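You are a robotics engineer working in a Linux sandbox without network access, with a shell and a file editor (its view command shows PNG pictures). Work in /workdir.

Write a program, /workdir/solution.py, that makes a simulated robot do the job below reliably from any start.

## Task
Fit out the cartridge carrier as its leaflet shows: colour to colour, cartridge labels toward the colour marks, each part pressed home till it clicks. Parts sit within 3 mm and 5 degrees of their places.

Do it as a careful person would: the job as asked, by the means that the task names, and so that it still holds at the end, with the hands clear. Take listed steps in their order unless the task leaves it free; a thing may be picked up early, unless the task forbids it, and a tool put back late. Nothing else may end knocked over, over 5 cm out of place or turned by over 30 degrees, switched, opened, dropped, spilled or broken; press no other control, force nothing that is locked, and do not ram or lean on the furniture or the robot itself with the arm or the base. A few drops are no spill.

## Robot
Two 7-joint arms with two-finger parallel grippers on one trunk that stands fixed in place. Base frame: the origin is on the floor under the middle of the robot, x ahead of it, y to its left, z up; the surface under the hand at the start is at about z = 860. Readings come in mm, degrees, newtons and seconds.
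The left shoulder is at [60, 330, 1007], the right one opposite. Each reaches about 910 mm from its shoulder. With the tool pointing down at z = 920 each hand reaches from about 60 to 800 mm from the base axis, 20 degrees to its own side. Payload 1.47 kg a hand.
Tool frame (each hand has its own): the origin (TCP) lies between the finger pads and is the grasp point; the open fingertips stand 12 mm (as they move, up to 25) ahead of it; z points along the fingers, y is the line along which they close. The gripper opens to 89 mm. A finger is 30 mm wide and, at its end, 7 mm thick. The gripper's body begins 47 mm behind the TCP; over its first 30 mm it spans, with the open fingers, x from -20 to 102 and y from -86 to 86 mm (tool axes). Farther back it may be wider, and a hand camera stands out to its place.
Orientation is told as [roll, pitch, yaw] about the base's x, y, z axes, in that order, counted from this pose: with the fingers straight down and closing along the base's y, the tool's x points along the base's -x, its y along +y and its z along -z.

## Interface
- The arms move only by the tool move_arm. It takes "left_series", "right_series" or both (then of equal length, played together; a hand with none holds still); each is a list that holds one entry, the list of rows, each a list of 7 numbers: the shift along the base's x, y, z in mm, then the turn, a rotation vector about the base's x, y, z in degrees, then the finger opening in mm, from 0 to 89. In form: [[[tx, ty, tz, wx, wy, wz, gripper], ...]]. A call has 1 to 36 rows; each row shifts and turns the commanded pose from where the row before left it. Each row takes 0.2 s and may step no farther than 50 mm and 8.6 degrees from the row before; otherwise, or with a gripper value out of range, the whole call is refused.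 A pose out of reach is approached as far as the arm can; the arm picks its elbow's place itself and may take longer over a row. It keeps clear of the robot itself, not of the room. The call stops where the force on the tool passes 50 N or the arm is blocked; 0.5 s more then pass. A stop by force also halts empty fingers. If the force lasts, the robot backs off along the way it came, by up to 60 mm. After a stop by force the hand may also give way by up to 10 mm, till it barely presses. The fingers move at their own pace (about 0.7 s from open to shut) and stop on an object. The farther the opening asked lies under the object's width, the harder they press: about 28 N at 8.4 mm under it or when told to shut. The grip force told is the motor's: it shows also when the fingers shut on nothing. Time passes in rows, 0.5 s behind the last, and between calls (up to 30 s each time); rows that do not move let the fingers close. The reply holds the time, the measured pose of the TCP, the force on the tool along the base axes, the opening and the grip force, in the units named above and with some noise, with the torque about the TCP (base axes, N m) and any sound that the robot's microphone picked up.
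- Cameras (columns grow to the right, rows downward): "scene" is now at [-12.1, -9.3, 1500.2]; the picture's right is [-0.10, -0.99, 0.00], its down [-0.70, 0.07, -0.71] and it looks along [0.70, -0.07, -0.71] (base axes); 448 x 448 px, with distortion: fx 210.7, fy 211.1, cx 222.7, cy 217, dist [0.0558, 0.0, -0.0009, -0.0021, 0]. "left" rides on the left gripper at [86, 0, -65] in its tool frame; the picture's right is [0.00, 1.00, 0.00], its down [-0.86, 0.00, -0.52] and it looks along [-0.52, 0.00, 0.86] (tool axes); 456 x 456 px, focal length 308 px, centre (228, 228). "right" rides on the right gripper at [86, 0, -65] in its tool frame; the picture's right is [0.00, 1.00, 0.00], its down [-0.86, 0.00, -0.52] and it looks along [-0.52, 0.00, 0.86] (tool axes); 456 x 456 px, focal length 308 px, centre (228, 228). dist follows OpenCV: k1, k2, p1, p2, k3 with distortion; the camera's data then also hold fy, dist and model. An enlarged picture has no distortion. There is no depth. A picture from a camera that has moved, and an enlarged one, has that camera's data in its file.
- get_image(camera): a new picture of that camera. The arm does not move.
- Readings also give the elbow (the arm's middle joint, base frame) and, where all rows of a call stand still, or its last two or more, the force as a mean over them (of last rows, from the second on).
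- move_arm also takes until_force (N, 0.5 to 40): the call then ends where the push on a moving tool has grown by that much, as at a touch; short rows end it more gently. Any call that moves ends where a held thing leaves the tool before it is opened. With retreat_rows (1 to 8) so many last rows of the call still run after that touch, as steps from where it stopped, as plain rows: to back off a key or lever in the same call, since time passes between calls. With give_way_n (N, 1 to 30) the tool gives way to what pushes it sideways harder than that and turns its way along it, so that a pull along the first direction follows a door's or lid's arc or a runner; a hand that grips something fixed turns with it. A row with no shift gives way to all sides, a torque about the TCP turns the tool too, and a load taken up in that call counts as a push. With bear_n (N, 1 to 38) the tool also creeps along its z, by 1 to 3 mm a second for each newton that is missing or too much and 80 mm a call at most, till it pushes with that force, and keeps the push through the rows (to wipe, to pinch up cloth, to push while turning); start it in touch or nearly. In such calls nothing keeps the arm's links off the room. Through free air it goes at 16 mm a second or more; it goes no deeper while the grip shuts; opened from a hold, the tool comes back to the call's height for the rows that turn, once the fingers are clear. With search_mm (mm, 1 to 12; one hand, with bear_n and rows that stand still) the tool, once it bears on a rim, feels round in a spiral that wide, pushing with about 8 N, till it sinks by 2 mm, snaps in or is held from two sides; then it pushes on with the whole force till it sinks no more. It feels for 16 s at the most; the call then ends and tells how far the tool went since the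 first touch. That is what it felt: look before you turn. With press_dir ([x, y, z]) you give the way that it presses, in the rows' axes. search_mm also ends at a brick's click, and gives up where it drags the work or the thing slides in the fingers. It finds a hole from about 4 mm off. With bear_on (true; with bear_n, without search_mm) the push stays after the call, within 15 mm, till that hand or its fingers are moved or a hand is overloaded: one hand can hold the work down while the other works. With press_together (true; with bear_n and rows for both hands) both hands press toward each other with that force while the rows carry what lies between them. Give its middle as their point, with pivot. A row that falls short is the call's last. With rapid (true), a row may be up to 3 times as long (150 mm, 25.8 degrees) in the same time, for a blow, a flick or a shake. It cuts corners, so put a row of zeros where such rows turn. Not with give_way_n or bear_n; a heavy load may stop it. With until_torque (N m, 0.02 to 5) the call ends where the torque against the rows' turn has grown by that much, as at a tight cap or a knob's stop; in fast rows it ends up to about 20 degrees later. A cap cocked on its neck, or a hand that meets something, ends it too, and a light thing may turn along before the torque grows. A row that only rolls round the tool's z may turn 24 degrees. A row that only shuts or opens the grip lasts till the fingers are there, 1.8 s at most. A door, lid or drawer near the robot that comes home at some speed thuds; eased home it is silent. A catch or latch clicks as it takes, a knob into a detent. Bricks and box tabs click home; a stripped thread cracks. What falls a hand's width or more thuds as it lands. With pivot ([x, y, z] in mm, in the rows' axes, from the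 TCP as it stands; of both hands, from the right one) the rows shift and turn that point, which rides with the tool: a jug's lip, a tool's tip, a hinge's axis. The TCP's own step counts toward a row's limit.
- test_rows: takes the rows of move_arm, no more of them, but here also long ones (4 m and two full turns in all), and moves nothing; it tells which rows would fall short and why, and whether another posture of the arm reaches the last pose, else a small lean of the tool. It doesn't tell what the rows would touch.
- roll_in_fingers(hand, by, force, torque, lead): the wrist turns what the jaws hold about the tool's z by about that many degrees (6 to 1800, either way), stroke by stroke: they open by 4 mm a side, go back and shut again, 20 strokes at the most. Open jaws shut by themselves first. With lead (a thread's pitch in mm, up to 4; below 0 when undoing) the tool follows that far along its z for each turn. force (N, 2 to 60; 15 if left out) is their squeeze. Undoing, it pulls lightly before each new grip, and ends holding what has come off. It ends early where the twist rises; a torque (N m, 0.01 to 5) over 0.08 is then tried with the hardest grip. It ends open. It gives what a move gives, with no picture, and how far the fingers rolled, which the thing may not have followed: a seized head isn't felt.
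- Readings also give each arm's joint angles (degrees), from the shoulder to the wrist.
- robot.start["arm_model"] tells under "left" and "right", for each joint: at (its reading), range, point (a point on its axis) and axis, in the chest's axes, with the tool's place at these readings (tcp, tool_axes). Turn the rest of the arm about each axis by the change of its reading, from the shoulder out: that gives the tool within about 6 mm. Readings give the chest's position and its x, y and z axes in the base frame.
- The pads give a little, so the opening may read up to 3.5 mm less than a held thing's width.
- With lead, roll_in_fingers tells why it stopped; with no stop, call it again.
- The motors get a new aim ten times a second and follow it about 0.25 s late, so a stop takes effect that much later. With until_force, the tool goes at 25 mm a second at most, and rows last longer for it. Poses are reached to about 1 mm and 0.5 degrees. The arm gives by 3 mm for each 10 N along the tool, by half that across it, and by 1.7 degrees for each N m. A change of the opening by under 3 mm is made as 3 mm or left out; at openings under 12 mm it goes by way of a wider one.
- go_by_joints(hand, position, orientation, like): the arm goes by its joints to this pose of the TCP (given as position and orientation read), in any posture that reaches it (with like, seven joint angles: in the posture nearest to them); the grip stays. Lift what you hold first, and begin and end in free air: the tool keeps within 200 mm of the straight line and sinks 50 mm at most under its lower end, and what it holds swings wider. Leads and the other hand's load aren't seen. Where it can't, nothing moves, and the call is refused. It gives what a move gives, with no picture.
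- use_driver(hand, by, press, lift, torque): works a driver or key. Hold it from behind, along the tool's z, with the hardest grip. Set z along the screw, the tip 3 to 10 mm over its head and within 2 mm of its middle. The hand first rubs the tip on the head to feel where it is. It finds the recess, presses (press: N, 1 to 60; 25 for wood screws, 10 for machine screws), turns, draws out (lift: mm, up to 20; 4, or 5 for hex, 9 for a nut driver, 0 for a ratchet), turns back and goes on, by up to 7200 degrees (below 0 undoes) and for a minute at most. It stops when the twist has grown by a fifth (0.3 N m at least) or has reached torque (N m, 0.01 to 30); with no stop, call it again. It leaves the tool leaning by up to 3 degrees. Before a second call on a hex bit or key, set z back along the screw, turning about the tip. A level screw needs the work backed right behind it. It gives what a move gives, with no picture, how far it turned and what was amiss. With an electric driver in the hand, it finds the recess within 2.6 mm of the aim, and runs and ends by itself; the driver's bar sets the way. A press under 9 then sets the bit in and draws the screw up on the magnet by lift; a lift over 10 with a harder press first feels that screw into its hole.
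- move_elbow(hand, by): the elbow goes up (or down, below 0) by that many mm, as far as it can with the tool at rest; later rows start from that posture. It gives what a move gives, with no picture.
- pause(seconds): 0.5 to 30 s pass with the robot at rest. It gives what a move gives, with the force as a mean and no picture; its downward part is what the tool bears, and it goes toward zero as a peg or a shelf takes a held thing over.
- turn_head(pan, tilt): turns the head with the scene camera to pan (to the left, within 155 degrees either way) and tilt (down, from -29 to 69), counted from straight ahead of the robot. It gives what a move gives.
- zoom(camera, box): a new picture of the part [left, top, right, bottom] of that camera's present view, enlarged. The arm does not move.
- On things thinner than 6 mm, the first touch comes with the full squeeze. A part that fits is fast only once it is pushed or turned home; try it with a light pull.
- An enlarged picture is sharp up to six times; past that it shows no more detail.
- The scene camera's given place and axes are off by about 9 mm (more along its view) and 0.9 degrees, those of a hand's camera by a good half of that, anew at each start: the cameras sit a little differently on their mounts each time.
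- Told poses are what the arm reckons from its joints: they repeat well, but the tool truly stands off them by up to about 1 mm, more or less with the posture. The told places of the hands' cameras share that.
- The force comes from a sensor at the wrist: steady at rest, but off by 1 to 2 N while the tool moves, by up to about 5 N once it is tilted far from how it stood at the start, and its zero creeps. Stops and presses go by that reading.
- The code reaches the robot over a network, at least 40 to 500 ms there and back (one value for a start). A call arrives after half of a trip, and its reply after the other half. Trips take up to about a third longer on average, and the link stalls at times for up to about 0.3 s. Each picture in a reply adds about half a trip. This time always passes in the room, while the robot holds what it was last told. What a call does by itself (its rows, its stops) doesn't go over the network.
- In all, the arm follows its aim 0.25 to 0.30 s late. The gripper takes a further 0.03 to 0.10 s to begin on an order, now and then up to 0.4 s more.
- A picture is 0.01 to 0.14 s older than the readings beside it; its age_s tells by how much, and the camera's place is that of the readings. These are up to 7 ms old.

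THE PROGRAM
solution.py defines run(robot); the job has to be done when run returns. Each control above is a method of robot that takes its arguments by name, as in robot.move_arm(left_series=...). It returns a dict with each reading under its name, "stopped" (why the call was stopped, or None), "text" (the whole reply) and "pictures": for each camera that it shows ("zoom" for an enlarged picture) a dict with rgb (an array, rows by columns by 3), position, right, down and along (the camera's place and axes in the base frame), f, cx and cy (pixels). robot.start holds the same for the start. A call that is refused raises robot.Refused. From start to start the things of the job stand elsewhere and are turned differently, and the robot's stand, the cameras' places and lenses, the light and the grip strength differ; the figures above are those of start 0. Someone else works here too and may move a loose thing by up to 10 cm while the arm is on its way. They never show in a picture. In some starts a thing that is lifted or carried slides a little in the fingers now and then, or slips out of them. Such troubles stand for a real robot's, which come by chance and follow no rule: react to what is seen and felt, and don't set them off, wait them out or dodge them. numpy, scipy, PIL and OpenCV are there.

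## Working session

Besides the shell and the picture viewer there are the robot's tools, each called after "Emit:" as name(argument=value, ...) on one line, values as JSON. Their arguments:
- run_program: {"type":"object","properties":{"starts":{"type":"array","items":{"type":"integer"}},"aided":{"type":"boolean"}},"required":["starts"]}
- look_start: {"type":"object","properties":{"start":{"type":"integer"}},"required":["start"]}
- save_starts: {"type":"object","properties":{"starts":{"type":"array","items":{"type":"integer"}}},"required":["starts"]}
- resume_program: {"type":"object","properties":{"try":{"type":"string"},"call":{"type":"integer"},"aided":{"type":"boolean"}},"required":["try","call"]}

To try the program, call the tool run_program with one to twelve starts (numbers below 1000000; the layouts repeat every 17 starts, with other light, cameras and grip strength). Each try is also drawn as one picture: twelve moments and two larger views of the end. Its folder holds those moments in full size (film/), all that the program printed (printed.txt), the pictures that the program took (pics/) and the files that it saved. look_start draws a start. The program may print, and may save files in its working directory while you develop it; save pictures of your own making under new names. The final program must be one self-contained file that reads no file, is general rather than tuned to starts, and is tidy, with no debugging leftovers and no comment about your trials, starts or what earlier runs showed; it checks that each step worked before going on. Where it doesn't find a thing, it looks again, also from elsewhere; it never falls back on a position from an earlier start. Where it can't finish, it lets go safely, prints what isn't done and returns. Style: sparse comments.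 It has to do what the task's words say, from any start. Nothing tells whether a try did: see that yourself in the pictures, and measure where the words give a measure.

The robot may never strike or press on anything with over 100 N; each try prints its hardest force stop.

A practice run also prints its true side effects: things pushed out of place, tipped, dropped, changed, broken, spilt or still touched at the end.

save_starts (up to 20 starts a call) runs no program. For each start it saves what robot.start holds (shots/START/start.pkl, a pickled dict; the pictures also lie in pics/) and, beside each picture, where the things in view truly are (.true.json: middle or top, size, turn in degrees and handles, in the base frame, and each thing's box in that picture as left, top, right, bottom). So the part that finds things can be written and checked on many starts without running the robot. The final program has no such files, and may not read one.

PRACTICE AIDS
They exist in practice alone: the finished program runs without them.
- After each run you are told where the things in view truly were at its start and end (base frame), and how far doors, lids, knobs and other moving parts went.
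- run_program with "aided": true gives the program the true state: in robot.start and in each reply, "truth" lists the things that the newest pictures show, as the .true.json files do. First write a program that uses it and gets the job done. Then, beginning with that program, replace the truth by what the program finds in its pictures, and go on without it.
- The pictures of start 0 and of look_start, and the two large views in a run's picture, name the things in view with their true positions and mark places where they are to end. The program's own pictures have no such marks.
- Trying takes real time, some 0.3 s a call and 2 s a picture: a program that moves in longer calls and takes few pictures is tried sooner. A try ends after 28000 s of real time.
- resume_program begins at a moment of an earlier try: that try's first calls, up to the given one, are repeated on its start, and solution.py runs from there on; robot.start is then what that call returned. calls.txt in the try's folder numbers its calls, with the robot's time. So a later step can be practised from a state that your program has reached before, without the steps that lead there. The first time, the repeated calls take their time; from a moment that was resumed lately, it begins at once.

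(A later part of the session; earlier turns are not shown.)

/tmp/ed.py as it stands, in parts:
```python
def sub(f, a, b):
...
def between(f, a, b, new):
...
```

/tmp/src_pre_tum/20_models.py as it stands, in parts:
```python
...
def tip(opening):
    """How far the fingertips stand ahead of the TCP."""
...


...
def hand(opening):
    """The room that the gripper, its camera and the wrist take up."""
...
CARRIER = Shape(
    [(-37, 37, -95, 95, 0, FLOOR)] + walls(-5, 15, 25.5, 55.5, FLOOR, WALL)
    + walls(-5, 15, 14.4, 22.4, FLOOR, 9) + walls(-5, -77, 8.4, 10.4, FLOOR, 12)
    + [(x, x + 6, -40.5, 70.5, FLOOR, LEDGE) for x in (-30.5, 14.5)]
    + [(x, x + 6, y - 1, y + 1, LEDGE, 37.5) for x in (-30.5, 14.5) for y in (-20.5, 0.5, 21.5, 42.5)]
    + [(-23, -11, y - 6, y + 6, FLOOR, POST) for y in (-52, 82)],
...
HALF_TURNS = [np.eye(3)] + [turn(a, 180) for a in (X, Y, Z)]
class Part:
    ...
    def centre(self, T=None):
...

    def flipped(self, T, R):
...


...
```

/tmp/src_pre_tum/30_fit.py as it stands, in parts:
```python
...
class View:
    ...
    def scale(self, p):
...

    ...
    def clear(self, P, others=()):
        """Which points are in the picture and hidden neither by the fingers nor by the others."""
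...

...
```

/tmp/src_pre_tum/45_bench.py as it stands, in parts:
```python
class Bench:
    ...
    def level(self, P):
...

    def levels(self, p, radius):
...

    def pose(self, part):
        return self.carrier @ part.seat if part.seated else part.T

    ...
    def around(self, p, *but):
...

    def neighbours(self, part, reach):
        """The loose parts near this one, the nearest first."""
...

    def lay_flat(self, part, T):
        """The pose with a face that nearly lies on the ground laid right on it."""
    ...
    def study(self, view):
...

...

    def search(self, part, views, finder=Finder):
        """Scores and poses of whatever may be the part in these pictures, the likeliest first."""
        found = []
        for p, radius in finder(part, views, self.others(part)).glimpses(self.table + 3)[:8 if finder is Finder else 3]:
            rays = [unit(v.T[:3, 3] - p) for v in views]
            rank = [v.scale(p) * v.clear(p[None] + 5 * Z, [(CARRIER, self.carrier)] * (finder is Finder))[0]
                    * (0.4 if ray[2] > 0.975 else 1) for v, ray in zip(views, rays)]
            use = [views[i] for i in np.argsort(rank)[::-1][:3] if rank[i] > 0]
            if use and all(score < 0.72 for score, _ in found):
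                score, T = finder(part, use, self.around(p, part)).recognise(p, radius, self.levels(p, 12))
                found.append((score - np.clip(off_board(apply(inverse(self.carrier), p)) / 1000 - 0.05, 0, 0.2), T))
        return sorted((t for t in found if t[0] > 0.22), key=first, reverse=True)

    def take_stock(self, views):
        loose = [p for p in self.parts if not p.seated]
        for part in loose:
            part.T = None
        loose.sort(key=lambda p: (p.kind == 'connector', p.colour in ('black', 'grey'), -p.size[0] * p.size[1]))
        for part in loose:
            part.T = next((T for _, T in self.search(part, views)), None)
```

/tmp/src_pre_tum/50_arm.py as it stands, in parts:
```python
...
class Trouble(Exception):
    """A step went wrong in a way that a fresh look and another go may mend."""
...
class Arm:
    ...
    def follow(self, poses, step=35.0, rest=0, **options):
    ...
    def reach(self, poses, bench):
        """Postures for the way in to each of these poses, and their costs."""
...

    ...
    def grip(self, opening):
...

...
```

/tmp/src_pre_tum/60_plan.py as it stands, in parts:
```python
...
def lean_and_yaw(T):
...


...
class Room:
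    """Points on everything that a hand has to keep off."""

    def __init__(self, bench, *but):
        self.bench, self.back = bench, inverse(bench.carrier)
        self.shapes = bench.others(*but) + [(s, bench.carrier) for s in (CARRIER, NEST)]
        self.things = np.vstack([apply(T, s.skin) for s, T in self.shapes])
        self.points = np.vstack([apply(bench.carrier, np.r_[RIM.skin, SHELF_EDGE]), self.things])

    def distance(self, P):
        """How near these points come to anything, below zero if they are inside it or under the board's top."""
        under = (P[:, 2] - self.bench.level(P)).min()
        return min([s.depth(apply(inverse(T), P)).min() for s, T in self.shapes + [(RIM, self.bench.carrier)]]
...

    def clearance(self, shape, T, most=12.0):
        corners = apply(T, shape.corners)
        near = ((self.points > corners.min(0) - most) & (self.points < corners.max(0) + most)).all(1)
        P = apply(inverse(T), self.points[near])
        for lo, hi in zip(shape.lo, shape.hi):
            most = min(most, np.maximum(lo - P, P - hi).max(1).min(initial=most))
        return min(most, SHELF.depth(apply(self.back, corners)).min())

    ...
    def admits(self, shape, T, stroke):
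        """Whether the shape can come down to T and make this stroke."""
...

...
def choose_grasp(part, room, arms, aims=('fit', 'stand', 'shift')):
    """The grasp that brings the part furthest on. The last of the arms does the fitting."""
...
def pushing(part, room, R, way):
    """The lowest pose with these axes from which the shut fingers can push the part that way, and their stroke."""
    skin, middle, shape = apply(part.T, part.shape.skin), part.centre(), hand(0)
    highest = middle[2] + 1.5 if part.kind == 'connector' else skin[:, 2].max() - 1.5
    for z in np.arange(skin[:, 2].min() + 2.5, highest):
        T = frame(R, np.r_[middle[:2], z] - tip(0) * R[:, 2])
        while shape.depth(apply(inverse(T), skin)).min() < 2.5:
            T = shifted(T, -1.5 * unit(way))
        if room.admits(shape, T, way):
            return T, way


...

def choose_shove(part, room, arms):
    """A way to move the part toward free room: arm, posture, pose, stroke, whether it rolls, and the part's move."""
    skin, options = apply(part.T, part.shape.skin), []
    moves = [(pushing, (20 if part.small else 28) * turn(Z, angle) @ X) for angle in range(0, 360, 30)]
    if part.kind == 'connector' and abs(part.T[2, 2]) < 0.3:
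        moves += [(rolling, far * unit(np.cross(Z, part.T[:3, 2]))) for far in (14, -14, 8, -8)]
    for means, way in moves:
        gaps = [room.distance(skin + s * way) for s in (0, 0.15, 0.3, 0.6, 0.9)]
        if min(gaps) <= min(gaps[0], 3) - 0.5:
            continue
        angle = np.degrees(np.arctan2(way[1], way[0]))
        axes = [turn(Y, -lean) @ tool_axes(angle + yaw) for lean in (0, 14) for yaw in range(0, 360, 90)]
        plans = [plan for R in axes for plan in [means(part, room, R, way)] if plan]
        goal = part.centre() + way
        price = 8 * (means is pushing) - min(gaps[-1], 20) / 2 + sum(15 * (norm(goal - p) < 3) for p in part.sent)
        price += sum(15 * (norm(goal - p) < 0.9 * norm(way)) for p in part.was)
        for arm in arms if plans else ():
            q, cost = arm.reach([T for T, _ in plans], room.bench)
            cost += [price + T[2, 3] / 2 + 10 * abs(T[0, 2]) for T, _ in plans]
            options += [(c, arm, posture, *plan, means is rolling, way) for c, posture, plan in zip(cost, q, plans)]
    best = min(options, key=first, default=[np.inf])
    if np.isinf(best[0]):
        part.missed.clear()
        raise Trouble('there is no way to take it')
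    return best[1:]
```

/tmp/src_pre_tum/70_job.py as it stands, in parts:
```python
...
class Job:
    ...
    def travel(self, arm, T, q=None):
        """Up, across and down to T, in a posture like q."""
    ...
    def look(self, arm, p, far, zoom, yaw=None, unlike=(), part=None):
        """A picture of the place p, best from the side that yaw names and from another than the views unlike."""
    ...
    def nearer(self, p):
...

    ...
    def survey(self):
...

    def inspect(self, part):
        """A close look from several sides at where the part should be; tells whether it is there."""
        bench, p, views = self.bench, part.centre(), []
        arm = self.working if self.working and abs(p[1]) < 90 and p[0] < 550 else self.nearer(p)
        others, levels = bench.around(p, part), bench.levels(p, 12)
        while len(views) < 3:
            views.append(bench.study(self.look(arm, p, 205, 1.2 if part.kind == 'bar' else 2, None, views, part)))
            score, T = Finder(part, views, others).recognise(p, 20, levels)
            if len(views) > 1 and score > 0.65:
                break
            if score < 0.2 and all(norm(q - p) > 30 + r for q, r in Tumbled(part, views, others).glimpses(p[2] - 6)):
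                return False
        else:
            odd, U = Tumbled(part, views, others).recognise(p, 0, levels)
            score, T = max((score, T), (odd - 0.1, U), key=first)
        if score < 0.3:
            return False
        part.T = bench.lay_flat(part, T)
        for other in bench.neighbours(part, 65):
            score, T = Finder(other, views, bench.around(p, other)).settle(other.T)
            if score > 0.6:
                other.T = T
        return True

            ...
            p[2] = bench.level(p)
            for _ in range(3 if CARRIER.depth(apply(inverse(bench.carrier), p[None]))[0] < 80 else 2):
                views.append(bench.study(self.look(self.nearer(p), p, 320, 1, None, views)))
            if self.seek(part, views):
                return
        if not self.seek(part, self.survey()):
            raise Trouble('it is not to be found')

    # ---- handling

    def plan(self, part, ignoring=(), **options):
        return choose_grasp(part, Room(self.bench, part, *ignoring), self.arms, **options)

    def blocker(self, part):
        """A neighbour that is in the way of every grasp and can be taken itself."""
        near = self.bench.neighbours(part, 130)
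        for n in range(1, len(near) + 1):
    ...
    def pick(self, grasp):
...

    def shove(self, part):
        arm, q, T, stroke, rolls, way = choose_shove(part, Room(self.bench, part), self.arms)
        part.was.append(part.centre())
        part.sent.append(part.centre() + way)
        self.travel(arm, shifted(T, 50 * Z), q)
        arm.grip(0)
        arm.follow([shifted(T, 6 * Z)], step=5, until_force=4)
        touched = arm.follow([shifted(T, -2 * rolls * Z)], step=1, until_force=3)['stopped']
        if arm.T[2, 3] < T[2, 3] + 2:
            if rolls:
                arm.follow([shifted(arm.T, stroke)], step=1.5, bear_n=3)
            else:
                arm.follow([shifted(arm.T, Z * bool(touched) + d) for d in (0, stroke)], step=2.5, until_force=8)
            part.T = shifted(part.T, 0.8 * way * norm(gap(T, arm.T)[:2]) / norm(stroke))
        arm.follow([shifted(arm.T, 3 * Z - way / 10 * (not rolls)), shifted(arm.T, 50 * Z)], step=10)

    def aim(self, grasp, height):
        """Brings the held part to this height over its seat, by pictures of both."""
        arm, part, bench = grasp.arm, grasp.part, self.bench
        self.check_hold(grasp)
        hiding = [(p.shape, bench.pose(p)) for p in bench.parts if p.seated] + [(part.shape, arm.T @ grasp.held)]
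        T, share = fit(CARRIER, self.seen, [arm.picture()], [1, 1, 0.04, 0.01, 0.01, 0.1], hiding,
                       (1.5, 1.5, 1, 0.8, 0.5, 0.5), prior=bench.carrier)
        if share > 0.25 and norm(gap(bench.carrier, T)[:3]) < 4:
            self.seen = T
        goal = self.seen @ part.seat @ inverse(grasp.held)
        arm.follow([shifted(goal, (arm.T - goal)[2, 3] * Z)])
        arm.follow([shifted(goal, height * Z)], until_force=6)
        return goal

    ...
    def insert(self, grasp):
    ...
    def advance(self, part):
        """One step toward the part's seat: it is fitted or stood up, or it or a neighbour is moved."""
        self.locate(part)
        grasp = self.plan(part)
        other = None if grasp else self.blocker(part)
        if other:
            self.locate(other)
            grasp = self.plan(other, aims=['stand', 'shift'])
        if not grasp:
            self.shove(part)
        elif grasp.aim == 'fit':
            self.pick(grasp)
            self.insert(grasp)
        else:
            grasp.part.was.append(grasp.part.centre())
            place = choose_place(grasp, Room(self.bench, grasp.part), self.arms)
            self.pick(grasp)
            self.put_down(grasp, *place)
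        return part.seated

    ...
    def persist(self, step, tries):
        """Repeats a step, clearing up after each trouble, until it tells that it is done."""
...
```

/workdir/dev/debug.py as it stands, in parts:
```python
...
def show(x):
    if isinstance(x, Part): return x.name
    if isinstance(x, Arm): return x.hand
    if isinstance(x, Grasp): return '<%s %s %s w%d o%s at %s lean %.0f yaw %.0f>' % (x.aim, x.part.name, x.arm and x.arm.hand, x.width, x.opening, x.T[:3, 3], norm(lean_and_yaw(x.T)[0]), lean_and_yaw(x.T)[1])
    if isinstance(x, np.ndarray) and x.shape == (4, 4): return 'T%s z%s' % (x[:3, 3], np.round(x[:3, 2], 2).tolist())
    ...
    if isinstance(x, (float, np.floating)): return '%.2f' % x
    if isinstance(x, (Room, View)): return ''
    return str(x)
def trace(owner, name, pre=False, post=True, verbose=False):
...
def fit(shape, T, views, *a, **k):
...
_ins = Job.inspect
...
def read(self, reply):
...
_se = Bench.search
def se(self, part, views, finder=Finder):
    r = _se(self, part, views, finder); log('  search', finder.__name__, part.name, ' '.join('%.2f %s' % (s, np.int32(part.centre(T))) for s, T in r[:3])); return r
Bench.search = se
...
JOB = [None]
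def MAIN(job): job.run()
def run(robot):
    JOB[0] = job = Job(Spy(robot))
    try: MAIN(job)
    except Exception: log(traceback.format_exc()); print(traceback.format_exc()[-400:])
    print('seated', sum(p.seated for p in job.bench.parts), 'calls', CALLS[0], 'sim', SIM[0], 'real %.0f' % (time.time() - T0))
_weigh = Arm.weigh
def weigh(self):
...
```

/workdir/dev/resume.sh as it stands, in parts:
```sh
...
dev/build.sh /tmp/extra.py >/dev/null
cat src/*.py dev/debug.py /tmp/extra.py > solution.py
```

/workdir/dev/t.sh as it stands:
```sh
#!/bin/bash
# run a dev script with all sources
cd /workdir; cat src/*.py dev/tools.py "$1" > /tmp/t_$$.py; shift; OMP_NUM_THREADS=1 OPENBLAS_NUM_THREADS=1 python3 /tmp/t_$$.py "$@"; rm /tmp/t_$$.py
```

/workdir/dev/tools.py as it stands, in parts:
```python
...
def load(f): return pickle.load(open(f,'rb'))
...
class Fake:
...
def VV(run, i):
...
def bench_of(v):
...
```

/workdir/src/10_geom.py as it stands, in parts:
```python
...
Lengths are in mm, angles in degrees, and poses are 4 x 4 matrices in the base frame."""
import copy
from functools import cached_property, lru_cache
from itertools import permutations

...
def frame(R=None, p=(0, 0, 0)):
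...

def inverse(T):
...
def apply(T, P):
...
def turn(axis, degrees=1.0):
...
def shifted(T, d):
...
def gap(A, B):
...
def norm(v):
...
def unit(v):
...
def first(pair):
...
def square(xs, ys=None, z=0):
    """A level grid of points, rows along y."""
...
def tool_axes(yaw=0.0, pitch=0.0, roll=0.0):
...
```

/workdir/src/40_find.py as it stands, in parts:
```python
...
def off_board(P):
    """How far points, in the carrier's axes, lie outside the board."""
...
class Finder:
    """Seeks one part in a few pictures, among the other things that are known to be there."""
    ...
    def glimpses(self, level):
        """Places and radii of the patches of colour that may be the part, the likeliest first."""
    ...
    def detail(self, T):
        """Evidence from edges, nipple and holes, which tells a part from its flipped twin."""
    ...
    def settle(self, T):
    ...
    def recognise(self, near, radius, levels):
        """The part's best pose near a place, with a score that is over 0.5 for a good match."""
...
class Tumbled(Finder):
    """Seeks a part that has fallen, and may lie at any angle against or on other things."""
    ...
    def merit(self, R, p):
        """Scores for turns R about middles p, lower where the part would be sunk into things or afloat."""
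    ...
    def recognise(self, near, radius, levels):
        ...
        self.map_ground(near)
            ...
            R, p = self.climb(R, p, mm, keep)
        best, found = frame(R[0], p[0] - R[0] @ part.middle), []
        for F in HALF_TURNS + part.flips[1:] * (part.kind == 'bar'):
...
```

```bash
cd /workdir && (timeout 560 dev/t.sh dev/tum3.py ord 0 > /tmp/a.txt 2>&1 & timeout 560 dev/t.sh dev/tum3.py ord 1 > /tmp/b.txt 2>&1; wait; cat /tmp/a.txt /tmp/b.txt)
```

```text
2027 45 amber head none 1.27 e1.6 t90 90
2028 27 amber head 0.31 e7.9 t3 1.23 e5.0 t9 8
2028 186 pink cartri 0.59 e4.2 t1 0.87 e11.3 t180 0
2028 260 grey connec 0.25 e3.5 t1 1.06 e2.9 t1 0
2029 27 amber head none 1.37 e0.4 t45 44
2029 84 grey cartri 0.44 e0.9 t0 1.11 e1.0 t0 0
2030 27 amber head none 1.16 e1.5 t180 180
2031 62 grey cartri 0.57 e0.9 t0 1.12 e1.0 t0 0
2031 87 grey cartri 0.48 e0.5 t0 1.22 e0.5 t0 0
2032 72 grey cartri 0.40 e1.3 t0 1.03 e1.3 t0 0
2032 139 grey connec 0.64 e0.6 t94 1.18 e0.6 t95 94
2234 52 grey cartri 0.48 e0.8 t0 1.19 e0.9 t0 0
2244 60 grey cartri 0.16 e1.4 t1 0.82 e1.6 t0 0
2246 56 grey cartri 0.28 e0.5 t0 0.94 e0.6 t0 0
2247 101 grey connec 0.47 e0.8 t0 1.12 e0.9 t1 0
2466 46 orange sens 0.01 e13.1 t178 1.26 e0.5 t90 90
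2469 27 amber head none 0.46 e72.7 t177 90
2470 63 grey cartri 0.42 e0.7 t0 1.17 e0.7 t0 0
2471 31 amber head none 0.79 e0.7 t102 102
2473 54 black cartr 0.60 e0.8 t0 1.06 e1.5 t2 0
2473 141 grey connec 0.58 e1.3 t0 1.27 e1.2 t0 0
2475 43 orange sens none 1.26 e1.3 t35 36
2476 27 amber head none 0.35 e189.1 t177 169
2477 83 grey cartri 0.35 e0.7 t0 1.07 e0.7 t0 0
2477 245 white bar none 1.24 e0.6 t1 0
2027 40 amber head none 1.28 e1.4 t179 180
2027 94 grey cartri 0.34 e1.6 t0 0.99 e1.5 t0 0
2028 123 black cartr 0.46 e4.7 t1 0.97 e3.6 t2 0
2028 249 grey connec 0.32 e3.1 t2 1.13 e3.0 t1 0
2028 300 grey connec 0.39 e3.6 t1 1.06 e3.3 t1 0
2029 66 black cartr 0.55 e1.2 t0 1.07 e1.0 t0 0
2029 126 yellow cart 0.46 e3.2 t88 1.22 e0.9 t83 83
2030 32 amber head none 1.29 e1.4 t90 90
2031 78 grey cartri none 1.01 e1.5 t90 90
2031 172 grey connec 0.45 e1.2 t0 1.22 e1.3 t0 0
2032 121 black conne 0.54 e0.9 t109 1.29 e1.0 t112 111
2033 27 amber head none 1.06 e0.6 t18 16
2240 39 black cartr 0.63 e0.4 t0 1.14 e0.4 t0 0
2245 39 black cartr 0.56 e0.8 t0 1.11 e0.8 t0 0
2246 116 grey connec 0.63 e1.5 t0 1.18 e1.6 t0 0
2250 133 grey connec 0.56 e0.7 t1 1.20 e0.9 t1 0
2466 73 grey cartri 0.51 e0.9 t0 1.15 e1.0 t0 0
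2470 40 orange sens 0.12 e3.3 t178 1.27 e0.9 t58 60
2470 97 yellow cart none 1.17 e0.6 t44 44
2471 37 amber head none 0.78 e0.7 t102 102
2473 65 black cartr -0.15 e48.0 t91 1.26 e0.2 t0 0
2475 27 amber head -0.08 e15.5 t3 1.33 e1.9 t3 2
2475 58 orange sens none 1.07 e1.6 t1 0
2476 31 amber head none 0.24 e186.0 t179 169
2477 228 white bar none 0.94 e0.9 t176 4
```

```bash
cd /workdir && cat > dev/tum4.py <<'E'
for a in sys.argv[1:]:
    r,N,nm=a.split(':'); run='0%s_start%s'%(r[:2],r[2:]); N=int(N)
    vs=[VV(run,N-i) for i in (2,1,0)]; b=bench_of(vs[0]); part=next(p for p in b.parts if p.name.startswith(nm.replace('_',' '))); p=part.centre(); [b.study(v) for v in vs]
    s,T=Finder(part,vs,b.around(p,part)).recognise(p,20,b.levels(p,12))
    f=Tumbled(part,vs,b.around(p,part)); u,U=f.recognise(p,20,b.levels(p,12))
    print(a,'%.2f'%s,*['%s%.2f(%.2f)'%('%+d%+d '%(round(W[:3,0]@T[:3,0]),round(W[:3,2]@T[:3,2])),x,f.detail(W)) for x,W in sorted(f.found,key=first,reverse=True)],flush=True)
E
(dev/t.sh dev/tum4.py 2028:186:pink_ca 2029:84:grey_ca 2031:62:grey_ca 2031:87:grey_ca 2032:72:grey_ca 2234:52:grey_ca 2244:60:grey_ca 2246:56:grey_ca 2470:63:grey_ca > /tmp/a.txt 2>&1 & dev/t.sh dev/tum4.py 2473:54:black_ca 2477:83:grey_ca 2027:94:grey_ca 2028:123:black_ca 2029:66:black_ca 2240:39:black_ca 2245:39:black_ca 2466:73:grey_ca > /tmp/b.txt 2>&1; wait; cat /tmp/a.txt /tmp/b.txt)
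```

```text
2028:186:pink_ca 0.59 -1-1 0.87(-0.01) +1-1 0.85(-0.01) +1+1 0.83(-0.10) -1+1 0.65(-0.34)
2029:84:grey_ca 0.44 +1+1 1.11(0.28) -1+1 0.93(0.09) +1-1 0.89(0.18) -1-1 0.86(0.18)
2031:62:grey_ca 0.57 +1+1 1.12(0.38) -1-1 0.87(0.23) +1-1 0.86(0.23) -1+1 0.85(0.06)
2031:87:grey_ca 0.48 +1+1 1.22(0.40) -1+1 1.01(0.18) +1-1 0.97(0.26) -1-1 0.94(0.26)
2032:72:grey_ca 0.40 +1+1 1.03(0.22) -1+1 0.87(0.08) +1-1 0.85(0.18) -1-1 0.84(0.18)
2234:52:grey_ca 0.48 +1+1 1.19(0.37) -1+1 1.00(0.15) +1-1 0.94(0.25) -1-1 0.93(0.25)
2244:60:grey_ca 0.16 +1+1 0.82(0.07) -1+1 0.71(-0.04) +1-1 0.67(0.09) -1-1 0.67(0.09)
2246:56:grey_ca 0.28 +1+1 0.94(0.20) -1+1 0.80(0.07) -1-1 0.78(0.19) +1-1 0.76(0.19)
2470:63:grey_ca 0.42 +1+1 1.17(0.35) -1+1 0.94(0.12) +1-1 0.90(0.19) -1-1 0.87(0.19)
2473:54:black_ca 0.60 +1+1 1.06(0.18) +1-1 0.84(0.09) -1-1 0.83(0.09) -1+1 0.76(-0.13)
2477:83:grey_ca 0.35 +1+1 1.07(0.27) -1+1 0.86(0.06) +1-1 0.86(0.18) -1-1 0.83(0.18)
2027:94:grey_ca 0.34 +1+1 0.99(0.25) -1+1 0.87(0.14) -1-1 0.84(0.26) +1-1 0.82(0.26)
2028:123:black_ca 0.46 +1+1 0.97(-0.00) +1-1 0.85(-0.02) -1-1 0.83(-0.02) -1+1 0.77(-0.23)
2029:66:black_ca 0.55 +1+1 1.07(0.15) +1-1 0.99(0.22) -1-1 0.98(0.22) -1+1 0.89(-0.06)
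2240:39:black_ca 0.63 +1+1 1.14(0.22) +1-1 0.92(0.12) -1-1 0.92(0.12) -1+1 0.84(-0.13)
2245:39:black_ca 0.56 +1+1 1.11(0.24) +1-1 1.00(0.27) -1-1 0.97(0.27) -1+1 0.91(0.01)
2466:73:grey_ca 0.51 +1+1 1.15(0.31) -1+1 0.97(0.12) +1-1 0.95(0.24) -1-1 0.93(0.24)
```

```bash
cd /workdir && python3 - <<'E'
exec(open('/tmp/ed.py').read())
between('40_find.py',"        best, found = frame(R[0]",None,'''        best = frame(R[0], p[0] - R[0] @ part.middle)
        twins = [part.flipped(best, F) for F in HALF_TURNS + part.flips[1:] * (part.kind == 'bar')]
        return max((self.judge(T, min(levels)) for T in twins), key=first)

    def judge(self, T, ground):
        """A score that is over 0.6 for a good match, and the pose as fitted."""
        part = self.part
        T = fit(part.shape, T, self.views, [1, 1, 1, 3, 3, 3], self.others, (1.2, 1.2, 0.8, 0.8))[0]
        under = max(ground - 3 - apply(T, part.shape.corners)[:, 2].min(), 0)
        return self.merit(T[None, :3, :3], part.centre(T)[None])[0] + 0.8 * self.detail(T) - under / 20, T
''')
between('45_bench.py',"    def search(self","    def take_stock",'''    def search(self, part, views, finder=Finder, likely=()):
        """Scores and poses of whatever may be the part in these pictures, the likeliest first."""
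        found, places = [], finder(part, views, self.others(part)).glimpses(self.table + 3)
        if finder is Tumbled:
            places = [(p, 45) for p in likely] + [(p, radius + 25) for p, radius in places[:3]]
        for p, radius in places:
            rays = [unit(v.T[:3, 3] - p) for v in views]
            rank = [v.scale(p) * v.clear(p[None] + 5 * Z, [(CARRIER, self.carrier)] * (finder is Finder))[0]
                    * (0.4 if ray[2] > 0.975 else 1) for v, ray in zip(views, rays)]
            use = [views[i] for i in np.argsort(rank)[::-1][:3] if rank[i] > 0]
            if use and all(score < 0.72 for score, _ in found):
                score, T = finder(part, use, self.around(p, part)).recognise(p, radius, self.levels(p, 12))
                score -= np.clip(off_board(apply(inverse(self.carrier), p)) / 1000 - 0.05, 0, 0.2)
                found.append((score - 0.2 * (finder is Tumbled), T))
        return sorted((t for t in found if t[0] > 0.22), key=first, reverse=True)

''')
between('70_job.py',"    def inspect(self","    # ---- handling",'''    def inspect(self, part, radius=20):
        """A close look from several sides at where the part should be; tells whether it is there."""
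        bench, p, views = self.bench, part.centre(), []
        arm = self.working if self.working and abs(p[1]) < 90 and p[0] < 550 else self.nearer(p)
        others, levels = bench.around(p, part), bench.levels(p, 12)
        while len(views) < 3:
            views.append(bench.study(self.look(arm, p, 205, 1.2 if part.kind == 'bar' else 2, None, views, part)))
            score, T = Finder(part, views, others).recognise(p, radius, levels)
            if len(views) > 1 and score > 0.65:
                break
            if score < 0.2 and bench.off_carrier(p) > 25 \\
                    and all(norm(q - p) > 30 + r for q, r in Tumbled(part, views, others).glimpses(p[2] - 6)):
                return False
        else:
            odd, U = Tumbled(part, views, others).recognise(p, radius + 5, levels)
            if odd > 0.58:
                T = U
            elif score < 0.5:
                return False
        part.T = bench.lay_flat(part, T)
        for other in bench.neighbours(part, 65):
            score, T = Finder(other, views, bench.around(p, other)).settle(other.T)
            if score > 0.6:
                other.T = T
        return True

    def seek(self, part, views, likely):
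        """Inspects whatever may be the part in these pictures, then the likely places; tells whether it is found."""
        found = self.bench.search(part, views)
        if all(score < 0.55 for score, _ in found):
            found += self.bench.search(part, views, Tumbled, likely)
        guesses = [(T, 20) for _, T in sorted(found, key=first, reverse=True)[:4]]
        for part.T, radius in guesses + [(frame(None, p), 40) for p in likely]:
            with suppress(Trouble):
                if self.inspect(part, radius):
                    return True
        part.T = None

    def locate(self, part):
        bench = self.bench
        if part.T is not None:
            p, views = part.centre(), []
            if apply(part.T, part.shape.corners)[:, 2].min() < bench.level(p) + 12 and self.inspect(part):
                return
            p[2] = bench.level(p)
            for _ in range(3 if bench.off_carrier(p) < 80 else 2):
                views.append(bench.study(self.look(self.nearer(p), p, 320, 1, None, views)))
            if self.seek(part, views, [p] * (len(views) > 2)):
                return
        if not self.seek(part, self.survey(), apply(bench.carrier, [(-5, y, 10) for y in (0, -65, 65)])):
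            raise Trouble('it is not to be found')

''')
sub('45_bench.py',"    def pose(self, part):","""    def off_carrier(self, p):
        return norm(np.maximum(np.abs(apply(inverse(self.carrier), p)) - CARRIER.hi[0], 0)[:2])

    def pose(self, part):""")
sub('10_geom.py',"import copy\n","import copy\nfrom contextlib import suppress\n")
s=open('dev/debug.py').read()
s=s.replace("def se(self, part, views, finder=Finder):\n    r = _se(self, part, views, finder)","def se(self, part, views, finder=Finder, likely=()):\n    r = _se(self, part, views, finder, likely)")
s=s.replace("def inspect(self, part):\n    r = _ins(self, part);","def inspect(self, part, *a):\n    r = _ins(self, part, *a);")
open('dev/debug.py','w').write(s)
E
cat dev/pl3.py; cat dev/shove_test.py
```

```text
b=Bench(frame(None,[572,-64,866])); arms=[Arm(Fake(0),h) for h in ('left','right')]
for p in b.parts[:12]: p.seated=True
part=b.parts[12]
for R in (turn(Y,180),turn(Y,90),turn(Y,-90)):
  for yaw in (0,70):
    Rz=turn(Z,yaw)@R; part.T=frame(Rz,np.array([480,-150,866+(6 if abs(R[2,2])>.5 else 7)])-Rz@part.middle)
    room=Room(b,part); g=choose_grasp(part,room,arms); T,q,spot=choose_place(g,room,arms)
    H=hand(g.width); print(g.aim,g.arm.hand,g.width,g.T[:3,3],spot,'up after',(T@g.held)[:3,2],'hand height',room.height(H,T),room.height(hand(g.release),T), 'fingers',room.height(fingers(g.width),T))
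# views at the table's corners
class J(Job):
    def __init__(s): s.left,s.right=s.arms=arms; s.bench=b
    def travel(s,*a): pass
Arm.picture=lambda s,*a:1
j=J()
for x in (245,300,780,806):
  row=[]
  for y in (-650,-550,-300,0,30,300,550,650):
    p=np.array([x,y,866.]); r=''
    for far in (205,320):
        try: j.look(j.nearer(p),p,far,1); r+='+'
        except Trouble: r+='-'
    row.append(r)
  print(x,row)
for spec in sys.argv[1:]:
    run,i,name=spec.split(':'); v=VV(run,int(i)); b=bench_of(v); part=next(p for p in b.parts if p.name==name+' connector')
    arms=[Arm(Fake(0),h) for h in ('left','right')]; t=time.time()
    for k in range(3):
        room=Room(b,part)
        g=choose_grasp(part,room,arms)
        if g: print('   then',g.aim,g.arm.hand); break
        arm,q,T,stroke,rolls,way=choose_shove(part,room,arms)
        print(spec,part.centre(),part.T[:3,2],arm.hand,T[:3,3],T[:3,2],T[:3,0],stroke,rolls,'%.1fs'%(time.time()-t))
        part.was.append(part.centre()); part.T=shifted(part.T,way)
```

```bash
cd /workdir && cat > dev/pl4.py <<'E'
cases=load('dev/cases.pkl'); arms=[Arm(Fake(0),h) for h in ('left','right')]
import os
P=load('dev/poses.pkl') if os.path.exists('dev/poses.pkl') else {}
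for k in (4,6,12,13,16,18,23,26,28,29,30,31,1):
    run,ps,name,kind,t=cases[k]; vs=[VV(run,i) for i in ps]; b=bench_of(vs[0])
    part=next(p for p in b.parts if p.name==name); c=np.array(t['centre'],float); part.T=None
    if k not in P:
        [b.study(v) for v in vs]; P[k]=Tumbled(part,vs,b.around(c,part)).recognise(c,12,b.levels(c,12))[1]; pickle.dump(P,open('dev/poses.pkl','wb'))
    part.T=b.lay_flat(part,P[k]); room=Room(b,part); t0=time.time()
    g=choose_grasp(part,room,arms); rel=inverse(b.carrier)@part.T
    if g: out='%s w%d o%d lean %.0f y%s'%(g.aim,g.width,g.opening,norm(lean_and_yaw(g.T)[0]),g.T[:3,1])
    else:
        try: r=choose_shove(part,room,arms); out='shove %s'%(r[-1]@b.carrier[:3,:3])
        except Trouble: out='NO WAY'
    print(k,name,np.int32(part.centre(rel)),'z',rel[:3,2],out,'%.0fs'%(time.time()-t0),flush=True)
E
dev/t.sh dev/pl4.py
```

```text
4 black connector [-47  51   6] z [-0.93 -0.02 -0.38] NO WAY 6s
6 amber head [16 12 46] z [-0.3  -0.02  0.95] shift w44 o58 lean 1 y[ 0.   -1.   -0.02] 5s
12 orange sensor [  3 -77  20] z [0.67 0.74 0.  ] shift w24 o38 lean 12 y[-0.67 -0.74 -0.  ] 5s
13 grey cartridge [-5  0 48] z [ 0.72 -0.69  0.01] shift w44 o58 lean 0 y[ 0.72 -0.69  0.01] 5s
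16 orange sensor [ 14 -96  16] z [-0.86 -0.03  0.51] stand w20 o34 lean 10 y[0.05 0.99 0.14] 0s
18 yellow cartridge [ -6 -31  46] z [ 0.7  -0.    0.72] NO WAY 2s
23 amber head [-5 16 22] z [ 0.91  0.13 -0.39] NO WAY 6s
26 black cartridge [-18  54  61] z [-0.   -0.01  1.  ] fit w50 o64 lean 0 y[-0.91 -0.42 -0.01] 0s
28 orange sensor [ 12 -58  18] z [-0.09 -0.58  0.81] NO WAY 3s
29 orange sensor [  3 -51  17] z [-0.02 -0.03  1.  ] NO WAY 6s
30 amber head [-4 14 14] z [ 0.07  0.02 -1.  ] NO WAY 14s
31 white bar [-22  17  74] z [0.01 0.08 1.  ] fit w14 o20 lean 5 y[ 0.99  0.13 -0.02] 0s
1 blue connector [-45  11  12] z [-0. -0.  1.] shift w13 o27 lean 0 y[-0. -1.  0.] 6s
```

```bash
cd /workdir && python3 - <<'E'
exec(open('/tmp/ed.py').read())
f='60_plan.py'
sub(f,'''    """Points on everything that a hand has to keep off."""

    def __init__(self, bench, *but):
        self.bench, self.back = bench, inverse(bench.carrier)''','''    """Points on everything that a hand has to keep off. With slack, it may brush them on a way that it feels."""

    def __init__(self, bench, *but, slack=0):
        self.bench, self.back, self.slack = bench, inverse(bench.carrier), slack''')
sub(f,'''            most = min(most, np.maximum(lo - P, P - hi).max(1).min(initial=most))''','''            most = min(most, np.maximum(lo - P, P - hi).max(1).min(initial=most) + self.slack)''')
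between(f,"def choose_shove(",None,'''def dragging(part, room, R, way):
    """A pose with these axes in which the shut fingertips rest on the part's top, and the stroke that drags it."""
    skin = apply(part.T, part.shape.skin)
    top = skin[skin[:, 2] > skin[:, 2].max() - 1].mean(0)
    for offset in sorted(square([0, 11, -11], [0, 5, -5]).reshape(-1, 3), key=norm):
        T = frame(R, top + R @ (offset - tip(0) * Z))
        if room.admits(hand(0), T, way):
            return T, way


def choose_shove(part, room, arms):
    """A way to move the part toward free room: arm, posture, pose, stroke, means, and the part's move."""
    skin, options = apply(part.T, part.shape.skin), []
    ways = turn(Z, np.arange(0, 360, 30)[:, None]) @ X
    moves = [(pushing, (20 if part.small else 28) * way) for way in ways]
    if part.kind == 'connector' and abs(part.T[2, 2]) < 0.3:
        moves += [(rolling, far * unit(np.cross(Z, part.T[:3, 2]))) for far in (14, -14, 8, -8)]
    elif room.slack:
        moves += [(dragging, 13 * way) for way in ways]
    # A part that cannot slide anywhere may still tip.
    share = (skin[:, 2:] - skin[:, 2].min()) / np.ptp(skin[:, 2]) if room.slack else 1
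    for means, way in moves:
        gaps = [room.distance(skin + s * way * share) for s in (0, 0.15, 0.3, 0.6, 0.9)]
        if min(gaps) <= min(gaps[0], 3) - 0.5 - room.slack:
            continue
        angle = np.degrees(np.arctan2(way[1], way[0]))
        leans = [0 * Z, -14 * Y] + [14 * X, -14 * X] * bool(room.slack)
        axes = [turn(lean) @ tool_axes(angle + yaw) for lean in leans for yaw in range(0, 360, 90)]
        plans = [plan for R in axes for plan in [means(part, room, R, way)] if plan]
        goal = part.centre() + way
        price = 8 * (means is not rolling) - (min(gaps[-1], 20) + min(room.distance(goal[None] + 20 * Z), 20)) / 2
        price += sum(15 * (norm(goal - p) < 3) for p in part.sent)
        price += sum(15 * (norm(goal - p) < 0.9 * norm(way)) for p in part.was)
        for arm in arms if plans else ():
            q, cost = arm.reach([T for T, _ in plans], room.bench)
            cost += [price + T[2, 3] / 2 + 10 * norm(T[:2, 2]) for T, _ in plans]
            options += [(c, arm, posture, *plan, means, way) for c, posture, plan in zip(cost, q, plans)]
    best = min(options, key=first, default=[np.inf])
    return best[1:] if np.isfinite(best[0]) else None
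''')
f='70_job.py'
between(f,"    def shove(self","    def aim(self",'''    def shove(self, part, arm, q, T, stroke, means, way):
        part.was.append(part.centre())
        part.sent.append(part.centre() + way)
        self.travel(arm, shifted(T, 50 * Z), q)
        arm.grip(0)
        arm.follow([shifted(T, 6 * Z)], step=5, until_force=4)
        on_top = means is not pushing
        touched = arm.follow([shifted(T, -2 * on_top * Z)], step=1, until_force=3)['stopped']
        if arm.T[2, 3] < T[2, 3] + 2:
            if means is rolling:
                arm.follow([shifted(arm.T, stroke)], step=1.5, bear_n=3)
            else:
                ease = (-Z if on_top else Z) * bool(touched)
                arm.follow([shifted(arm.T, ease + d) for d in (0, stroke)], step=2.5, until_force=8)
            part.T = shifted(part.T, 0.8 * way * norm(gap(T, arm.T)[:2]) / norm(stroke))
        arm.follow([shifted(arm.T, 3 * Z - way / 10 * (not on_top)), shifted(arm.T, 50 * Z)], step=10)

    def dislodge(self, part):
        """For a part that no grasp has room for: shoves it, or else gives a grasp that may brush other things."""
        for room in (Room(self.bench, part), Room(self.bench, part, slack=3)):
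            grasp = choose_grasp(part, room, self.arms, ['shift']) if room.slack else None
            if grasp:
                return grasp
            shove = choose_shove(part, room, self.arms)
            if shove:
                return self.shove(part, *shove)
        part.missed.clear()
        raise Trouble('there is no way to take it')

''')
sub(f,'''        if not grasp:
            self.shove(part)
        elif grasp.aim == 'fit':
            self.pick(grasp)
            self.insert(grasp)
        else:''','''        grasp = grasp or self.dislodge(part)
        if grasp and grasp.aim == 'fit':
            self.pick(grasp)
            self.insert(grasp)
        elif grasp:''')
s=open('dev/pl4.py').read()
a=s.index("    g=choose_grasp"); 
s=s[:a]+'''    rel=inverse(b.carrier)@part.T; C=b.carrier[:3,:3]; out='NO WAY'
    for slack in (0,3):
        room=Room(b,part,slack=slack); g=choose_grasp(part,room,arms,*[['shift']]*(slack>0))
        if g: out='%s w%d o%d lean %.0f y%s tips %s'%(g.aim,g.width,g.opening,norm(lean_and_yaw(g.T)[0]),g.T[:3,1]@C,np.int32(apply(inverse(b.carrier)@g.T,tip(g.width)*Z))); break
        r=choose_shove(part,room,arms)
        if r: out='%s %s tips %s z%s'%(r[-2].__name__,np.int32(r[-1]@C),np.int32(apply(inverse(b.carrier)@r[2],tip(0)*Z)),r[2][:3,2]@C); break
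    print(k,name,np.int32(part.centre(rel)),'z',rel[:3,2],slack,out,'%.0fs'%(time.time()-t0),flush=True)
'''
s=s.replace("(4,6,12,13,16,18,23,26,28,29,30,31,1)","(4,18,23,28,29,30)")
open('dev/pl4.py','w').write(s)
E
dev/t.sh dev/pl4.py
```

```text
4 black connector [-47  51   6] z [-0.93 -0.02 -0.38] 3 shift w13 o22 lean 9 y[ 0.09 -0.98 -0.16] tips [-51  50   3] 9s
18 yellow cartridge [ -6 -31  46] z [ 0.7  -0.    0.72] 3 shift w18 o32 lean 0 y[ 0. -1. -0.] tips [ -6 -31  66] 4s
23 amber head [-5 16 22] z [ 0.91  0.13 -0.39] 3 shift w44 o53 lean 6 y[ 0.1  -0.99 -0.1 ] tips [-5 16 20] 13s
28 orange sensor [ 12 -58  18] z [-0.09 -0.58  0.81] 3 shift w20 o34 lean 1 y[ 0.99 -0.16 -0.01] tips [  9 -78  12] 5s
29 orange sensor [  3 -51  17] z [-0.02 -0.03  1.  ] 3 shift w20 o34 lean 1 y[ 1.   -0.03  0.02] tips [  3 -71  10] 7s
30 amber head [-4 14 14] z [ 0.07  0.02 -1.  ] 3 shift w44 o58 lean 12 y[ 0.04 -1.   -0.02] tips [-9 14  9] 16s
```

```bash
cd /workdir && sed -i 's/for slack in (0,3):/for slack in (0,float(sys.argv[1])):/' dev/pl4.py && (dev/t.sh dev/pl4.py 1.2 > /tmp/a.txt 2>&1 & dev/t.sh dev/pl4.py 2 > /tmp/b.txt 2>&1; wait; cat /tmp/a.txt /tmp/b.txt)
```

```text
4 black connector [-47  51   6] z [-0.93 -0.02 -0.38] 1.2 dragging [-11  -6   0] tips [-49  50  14] z[ 0.24 -0.   -0.97] 24s
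18 yellow cartridge [ -6 -31  46] z [ 0.7  -0.    0.72] 1.2 pushing [-27   0   0] tips [ 44 -31  45] z[ 0.    0.24 -0.97] 121s
23 amber head [-5 16 22] z [ 0.91  0.13 -0.39] 1.2 shift w44 o58 lean 6 y[ 0.1  -0.99 -0.1 ] tips [-5 16 29] 8s
28 orange sensor [ 12 -58  18] z [-0.09 -0.58  0.81] 1.2 shift w20 o34 lean 12 y[ 0.99 -0.16 -0.01] tips [  9 -78  15] 4s
29 orange sensor [  3 -51  17] z [-0.02 -0.03  1.  ] 1.2 dragging [  6 -11   0] tips [  9 -61  27] z[-0.    0.24 -0.97] 52s
30 amber head [-4 14 14] z [ 0.07  0.02 -1.  ] 1.2 shift w44 o58 lean 12 y[ 0.04 -1.   -0.02] tips [-9 14 12] 13s
4 black connector [-47  51   6] z [-0.93 -0.02 -0.38] 2.0 dragging [-11  -6   0] tips [-49  50  14] z[ 0.24 -0.   -0.97] 27s
18 yellow cartridge [ -6 -31  46] z [ 0.7  -0.    0.72] 2.0 shift w18 o32 lean 0 y[ 0. -1. -0.] tips [-11 -31  66] 4s
23 amber head [-5 16 22] z [ 0.91  0.13 -0.39] 2.0 shift w44 o53 lean 6 y[ 0.1  -0.99 -0.1 ] tips [-5 16 20] 13s
28 orange sensor [ 12 -58  18] z [-0.09 -0.58  0.81] 2.0 shift w20 o34 lean 1 y[ 0.99 -0.16 -0.01] tips [  9 -78  12] 5s
29 orange sensor [  3 -51  17] z [-0.02 -0.03  1.  ] 2.0 pushing [ 0 19  0] tips [  3 -81  12] z[ 0.  0. -1.] 93s
30 amber head [-4 14 14] z [ 0.07  0.02 -1.  ] 2.0 shift w44 o58 lean 12 y[ 0.04 -1.   -0.02] tips [-9 14  9] 14s
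```

```bash
cd /workdir && python3 - <<'E'
exec(open('/tmp/ed.py').read())
sub('70_job.py',"slack=3)","slack=1.2)")
sub('60_plan.py',"np.arange(skin[:, 2].min() + 2.5, highest):","np.arange(skin[:, 2].min() + 2.5, highest, 1 if part.small else 3):")
s=open('dev/debug.py').read()
s=s.replace("    if isinstance(x, (Room, View)): return ''","    if isinstance(x, (Room, View)): return ''\n    if callable(x): return x.__name__")
open('dev/debug.py','w').write(s)
open('dev/barflip.py','w').write('''
def MAIN(job):
    job.persist(job.set_up, 3)
    bar = job.bench.parts[-1]; bar.up = -Z
    print(job.persist(lambda: job.advance(bar), 14), job.trouble)
    job.persist(job.withdraw, 3)
''')
E
dev/build.sh dev/barflip.py
```

```text
2081 solution.py
```

Emit:
run_program(starts=[66,77], aided=true)

```text
start 66: the program ran to its end; ended at 1033 s after 399 calls; force stops 0; side effects: none; picture: runs/025_start66/film.png
truly, at the start (base frame, mm): print head middle [493.0, -323.0, 874.0], turned -105.0 degrees; strip sensor middle [690.0, -100.0, 868.0], turned -136.0 degrees; black cartridge middle [575.0, 140.0, 879.0], turned -50.0 degrees; grey cartridge middle [460.0, 97.0, 875.0], turned -100.0 degrees; blue cartridge middle [505.0, 166.0, 875.0], turned -105.0 degrees; pink cartridge middle [601.0, 210.0, 892.0], turned -95.0 degrees; yellow cartridge middle [601.0, 90.0, 892.0], turned -90.0 degrees; black tube connector middle [453.0, -316.0, 872.0], turned -54.0 degrees; grey tube connector middle [412.0, 35.0, 866.0], turned 179.0 degrees; blue tube connector middle [572.0, -336.0, 872.0], turned -164.0 degrees; pink tube connector middle [636.0, -50.0, 872.0], turned -72.0 degrees; yellow tube connector middle [501.0, 9.0, 872.0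], turned 136.0 degrees; clamp bar middle [471.0, -116.0, 872.0], turned -65.0 degrees; carrier body middle [571.0, -65.0, 903.0], turned -90.0 degrees; green job board middle [546.0, -50.0, 867.0], turned -90.0 degrees
truly, at the end (base frame, mm): print head middle [493.0, -323.0, 874.0], turned -105.0 degrees; strip sensor middle [690.0, -100.0, 868.0], turned -136.0 degrees; black cartridge middle [575.0, 140.0, 879.0], turned -48.0 degrees; grey cartridge middle [460.0, 97.0, 875.0], turned -96.0 degrees; blue cartridge middle [505.0, 166.0, 875.0], turned -101.0 degrees; pink cartridge middle [601.0, 210.0, 892.0], turned -95.0 degrees; yellow cartridge middle [601.0, 90.0, 892.0], turned -90.0 degrees; black tube connector middle [452.0, -316.0, 872.0], turned -118.0 degrees; grey tube connector middle [412.0, 35.0, 866.0], turned 179.0 degrees; clamp bar middle [311.0, -112.0, 867.0], turned 3.0 degrees; teal t-shirt middle [558.0, 380.0, 882.0], its own corners (two of the hem, then the upper outer ends) [[507.0, 357.0, 863.0], [562.0, 386.0, 862.0], [590.0, 318.0, 861.0], [514.0, 495.0, 861.0]], the middle of its top edge [603.0, 415.0, 862.0], 22% lying open; folded teal t-shirt middle [561.0, -495.0, 891.0], turned -89.0 degrees; folded teal t-shirt middle [571.0, -491.0, 870.0], turned -91.0 degrees
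False None
seated 0 calls 399 sim 1033.3 real 602

start 77: the program ran to its end; ended at 423 s after 145 calls; force stops 0; side effects: none; picture: runs/025_start77/film.png
truly, at the start (base frame, mm): print head middle [549.0, -299.0, 874.0], turned 2.0 degrees; strip sensor middle [491.0, -148.0, 874.0], turned -111.0 degrees; black cartridge middle [635.0, 4.0, 879.0], turned -5.0 degrees; grey cartridge middle [460.0, 179.0, 875.0], turned 168.0 degrees; blue cartridge middle [536.0, 189.0, 875.0], turned 3.0 degrees; pink cartridge middle [612.0, 170.0, 875.0], turned 176.0 degrees; yellow cartridge middle [614.0, 101.0, 875.0], turned 77.0 degrees; black tube connector middle [645.0, -121.0, 872.0], turned -9.0 degrees; grey tube connector middle [437.0, -203.0, 872.0], turned 155.0 degrees; blue tube connector middle [554.0, -220.0, 872.0], turned 84.0 degrees; pink tube connector middle [653.0, -202.0, 872.0], turned -116.0 degrees; yellow tube connector middle [404.0, -87.0, 866.0], turned -25.0 degrees; clamp bar middle [450.0, -19.0, 872.0], turned -103.0 degrees; green job board middle [546.0, -50.0, 867.0], turned -90.0 degrees; carrier body middle [571.0, -65.0, 903.0], turned -90.0 degrees
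truly, at the end (base frame, mm): print head middle [549.0, -299.0, 874.0], turned 2.0 degrees; strip sensor middle [491.0, -148.0, 874.0], turned -111.0 degrees; black cartridge middle [635.0, 4.0, 879.0], turned -4.0 degrees; grey cartridge middle [460.0, 179.0, 875.0], turned 168.0 degrees; blue cartridge middle [536.0, 189.0, 875.0], turned 3.0 degrees; pink cartridge middle [612.0, 170.0, 875.0], turned 176.0 degrees; yellow cartridge middle [614.0, 101.0, 875.0], turned 73.0 degrees; clamp bar middle [554.0, -50.0, 937.0], turned -90.0 degrees; teal t-shirt middle [558.0, 380.0, 882.0], its own corners (two of the hem, then the upper outer ends) [[507.0, 357.0, 863.0], [562.0, 386.0, 862.0], [590.0, 318.0, 861.0], [514.0, 495.0, 861.0]], the middle of its top edge [603.0, 415.0, 862.0], 22% lying open; folded teal t-shirt middle [561.0, -494.0, 891.0], turned -89.0 degrees; folded teal t-shirt middle [571.0, -490.0, 870.0], turned -91.0 degrees
True None
seated 1 calls 145 sim 422.8 real 243
```

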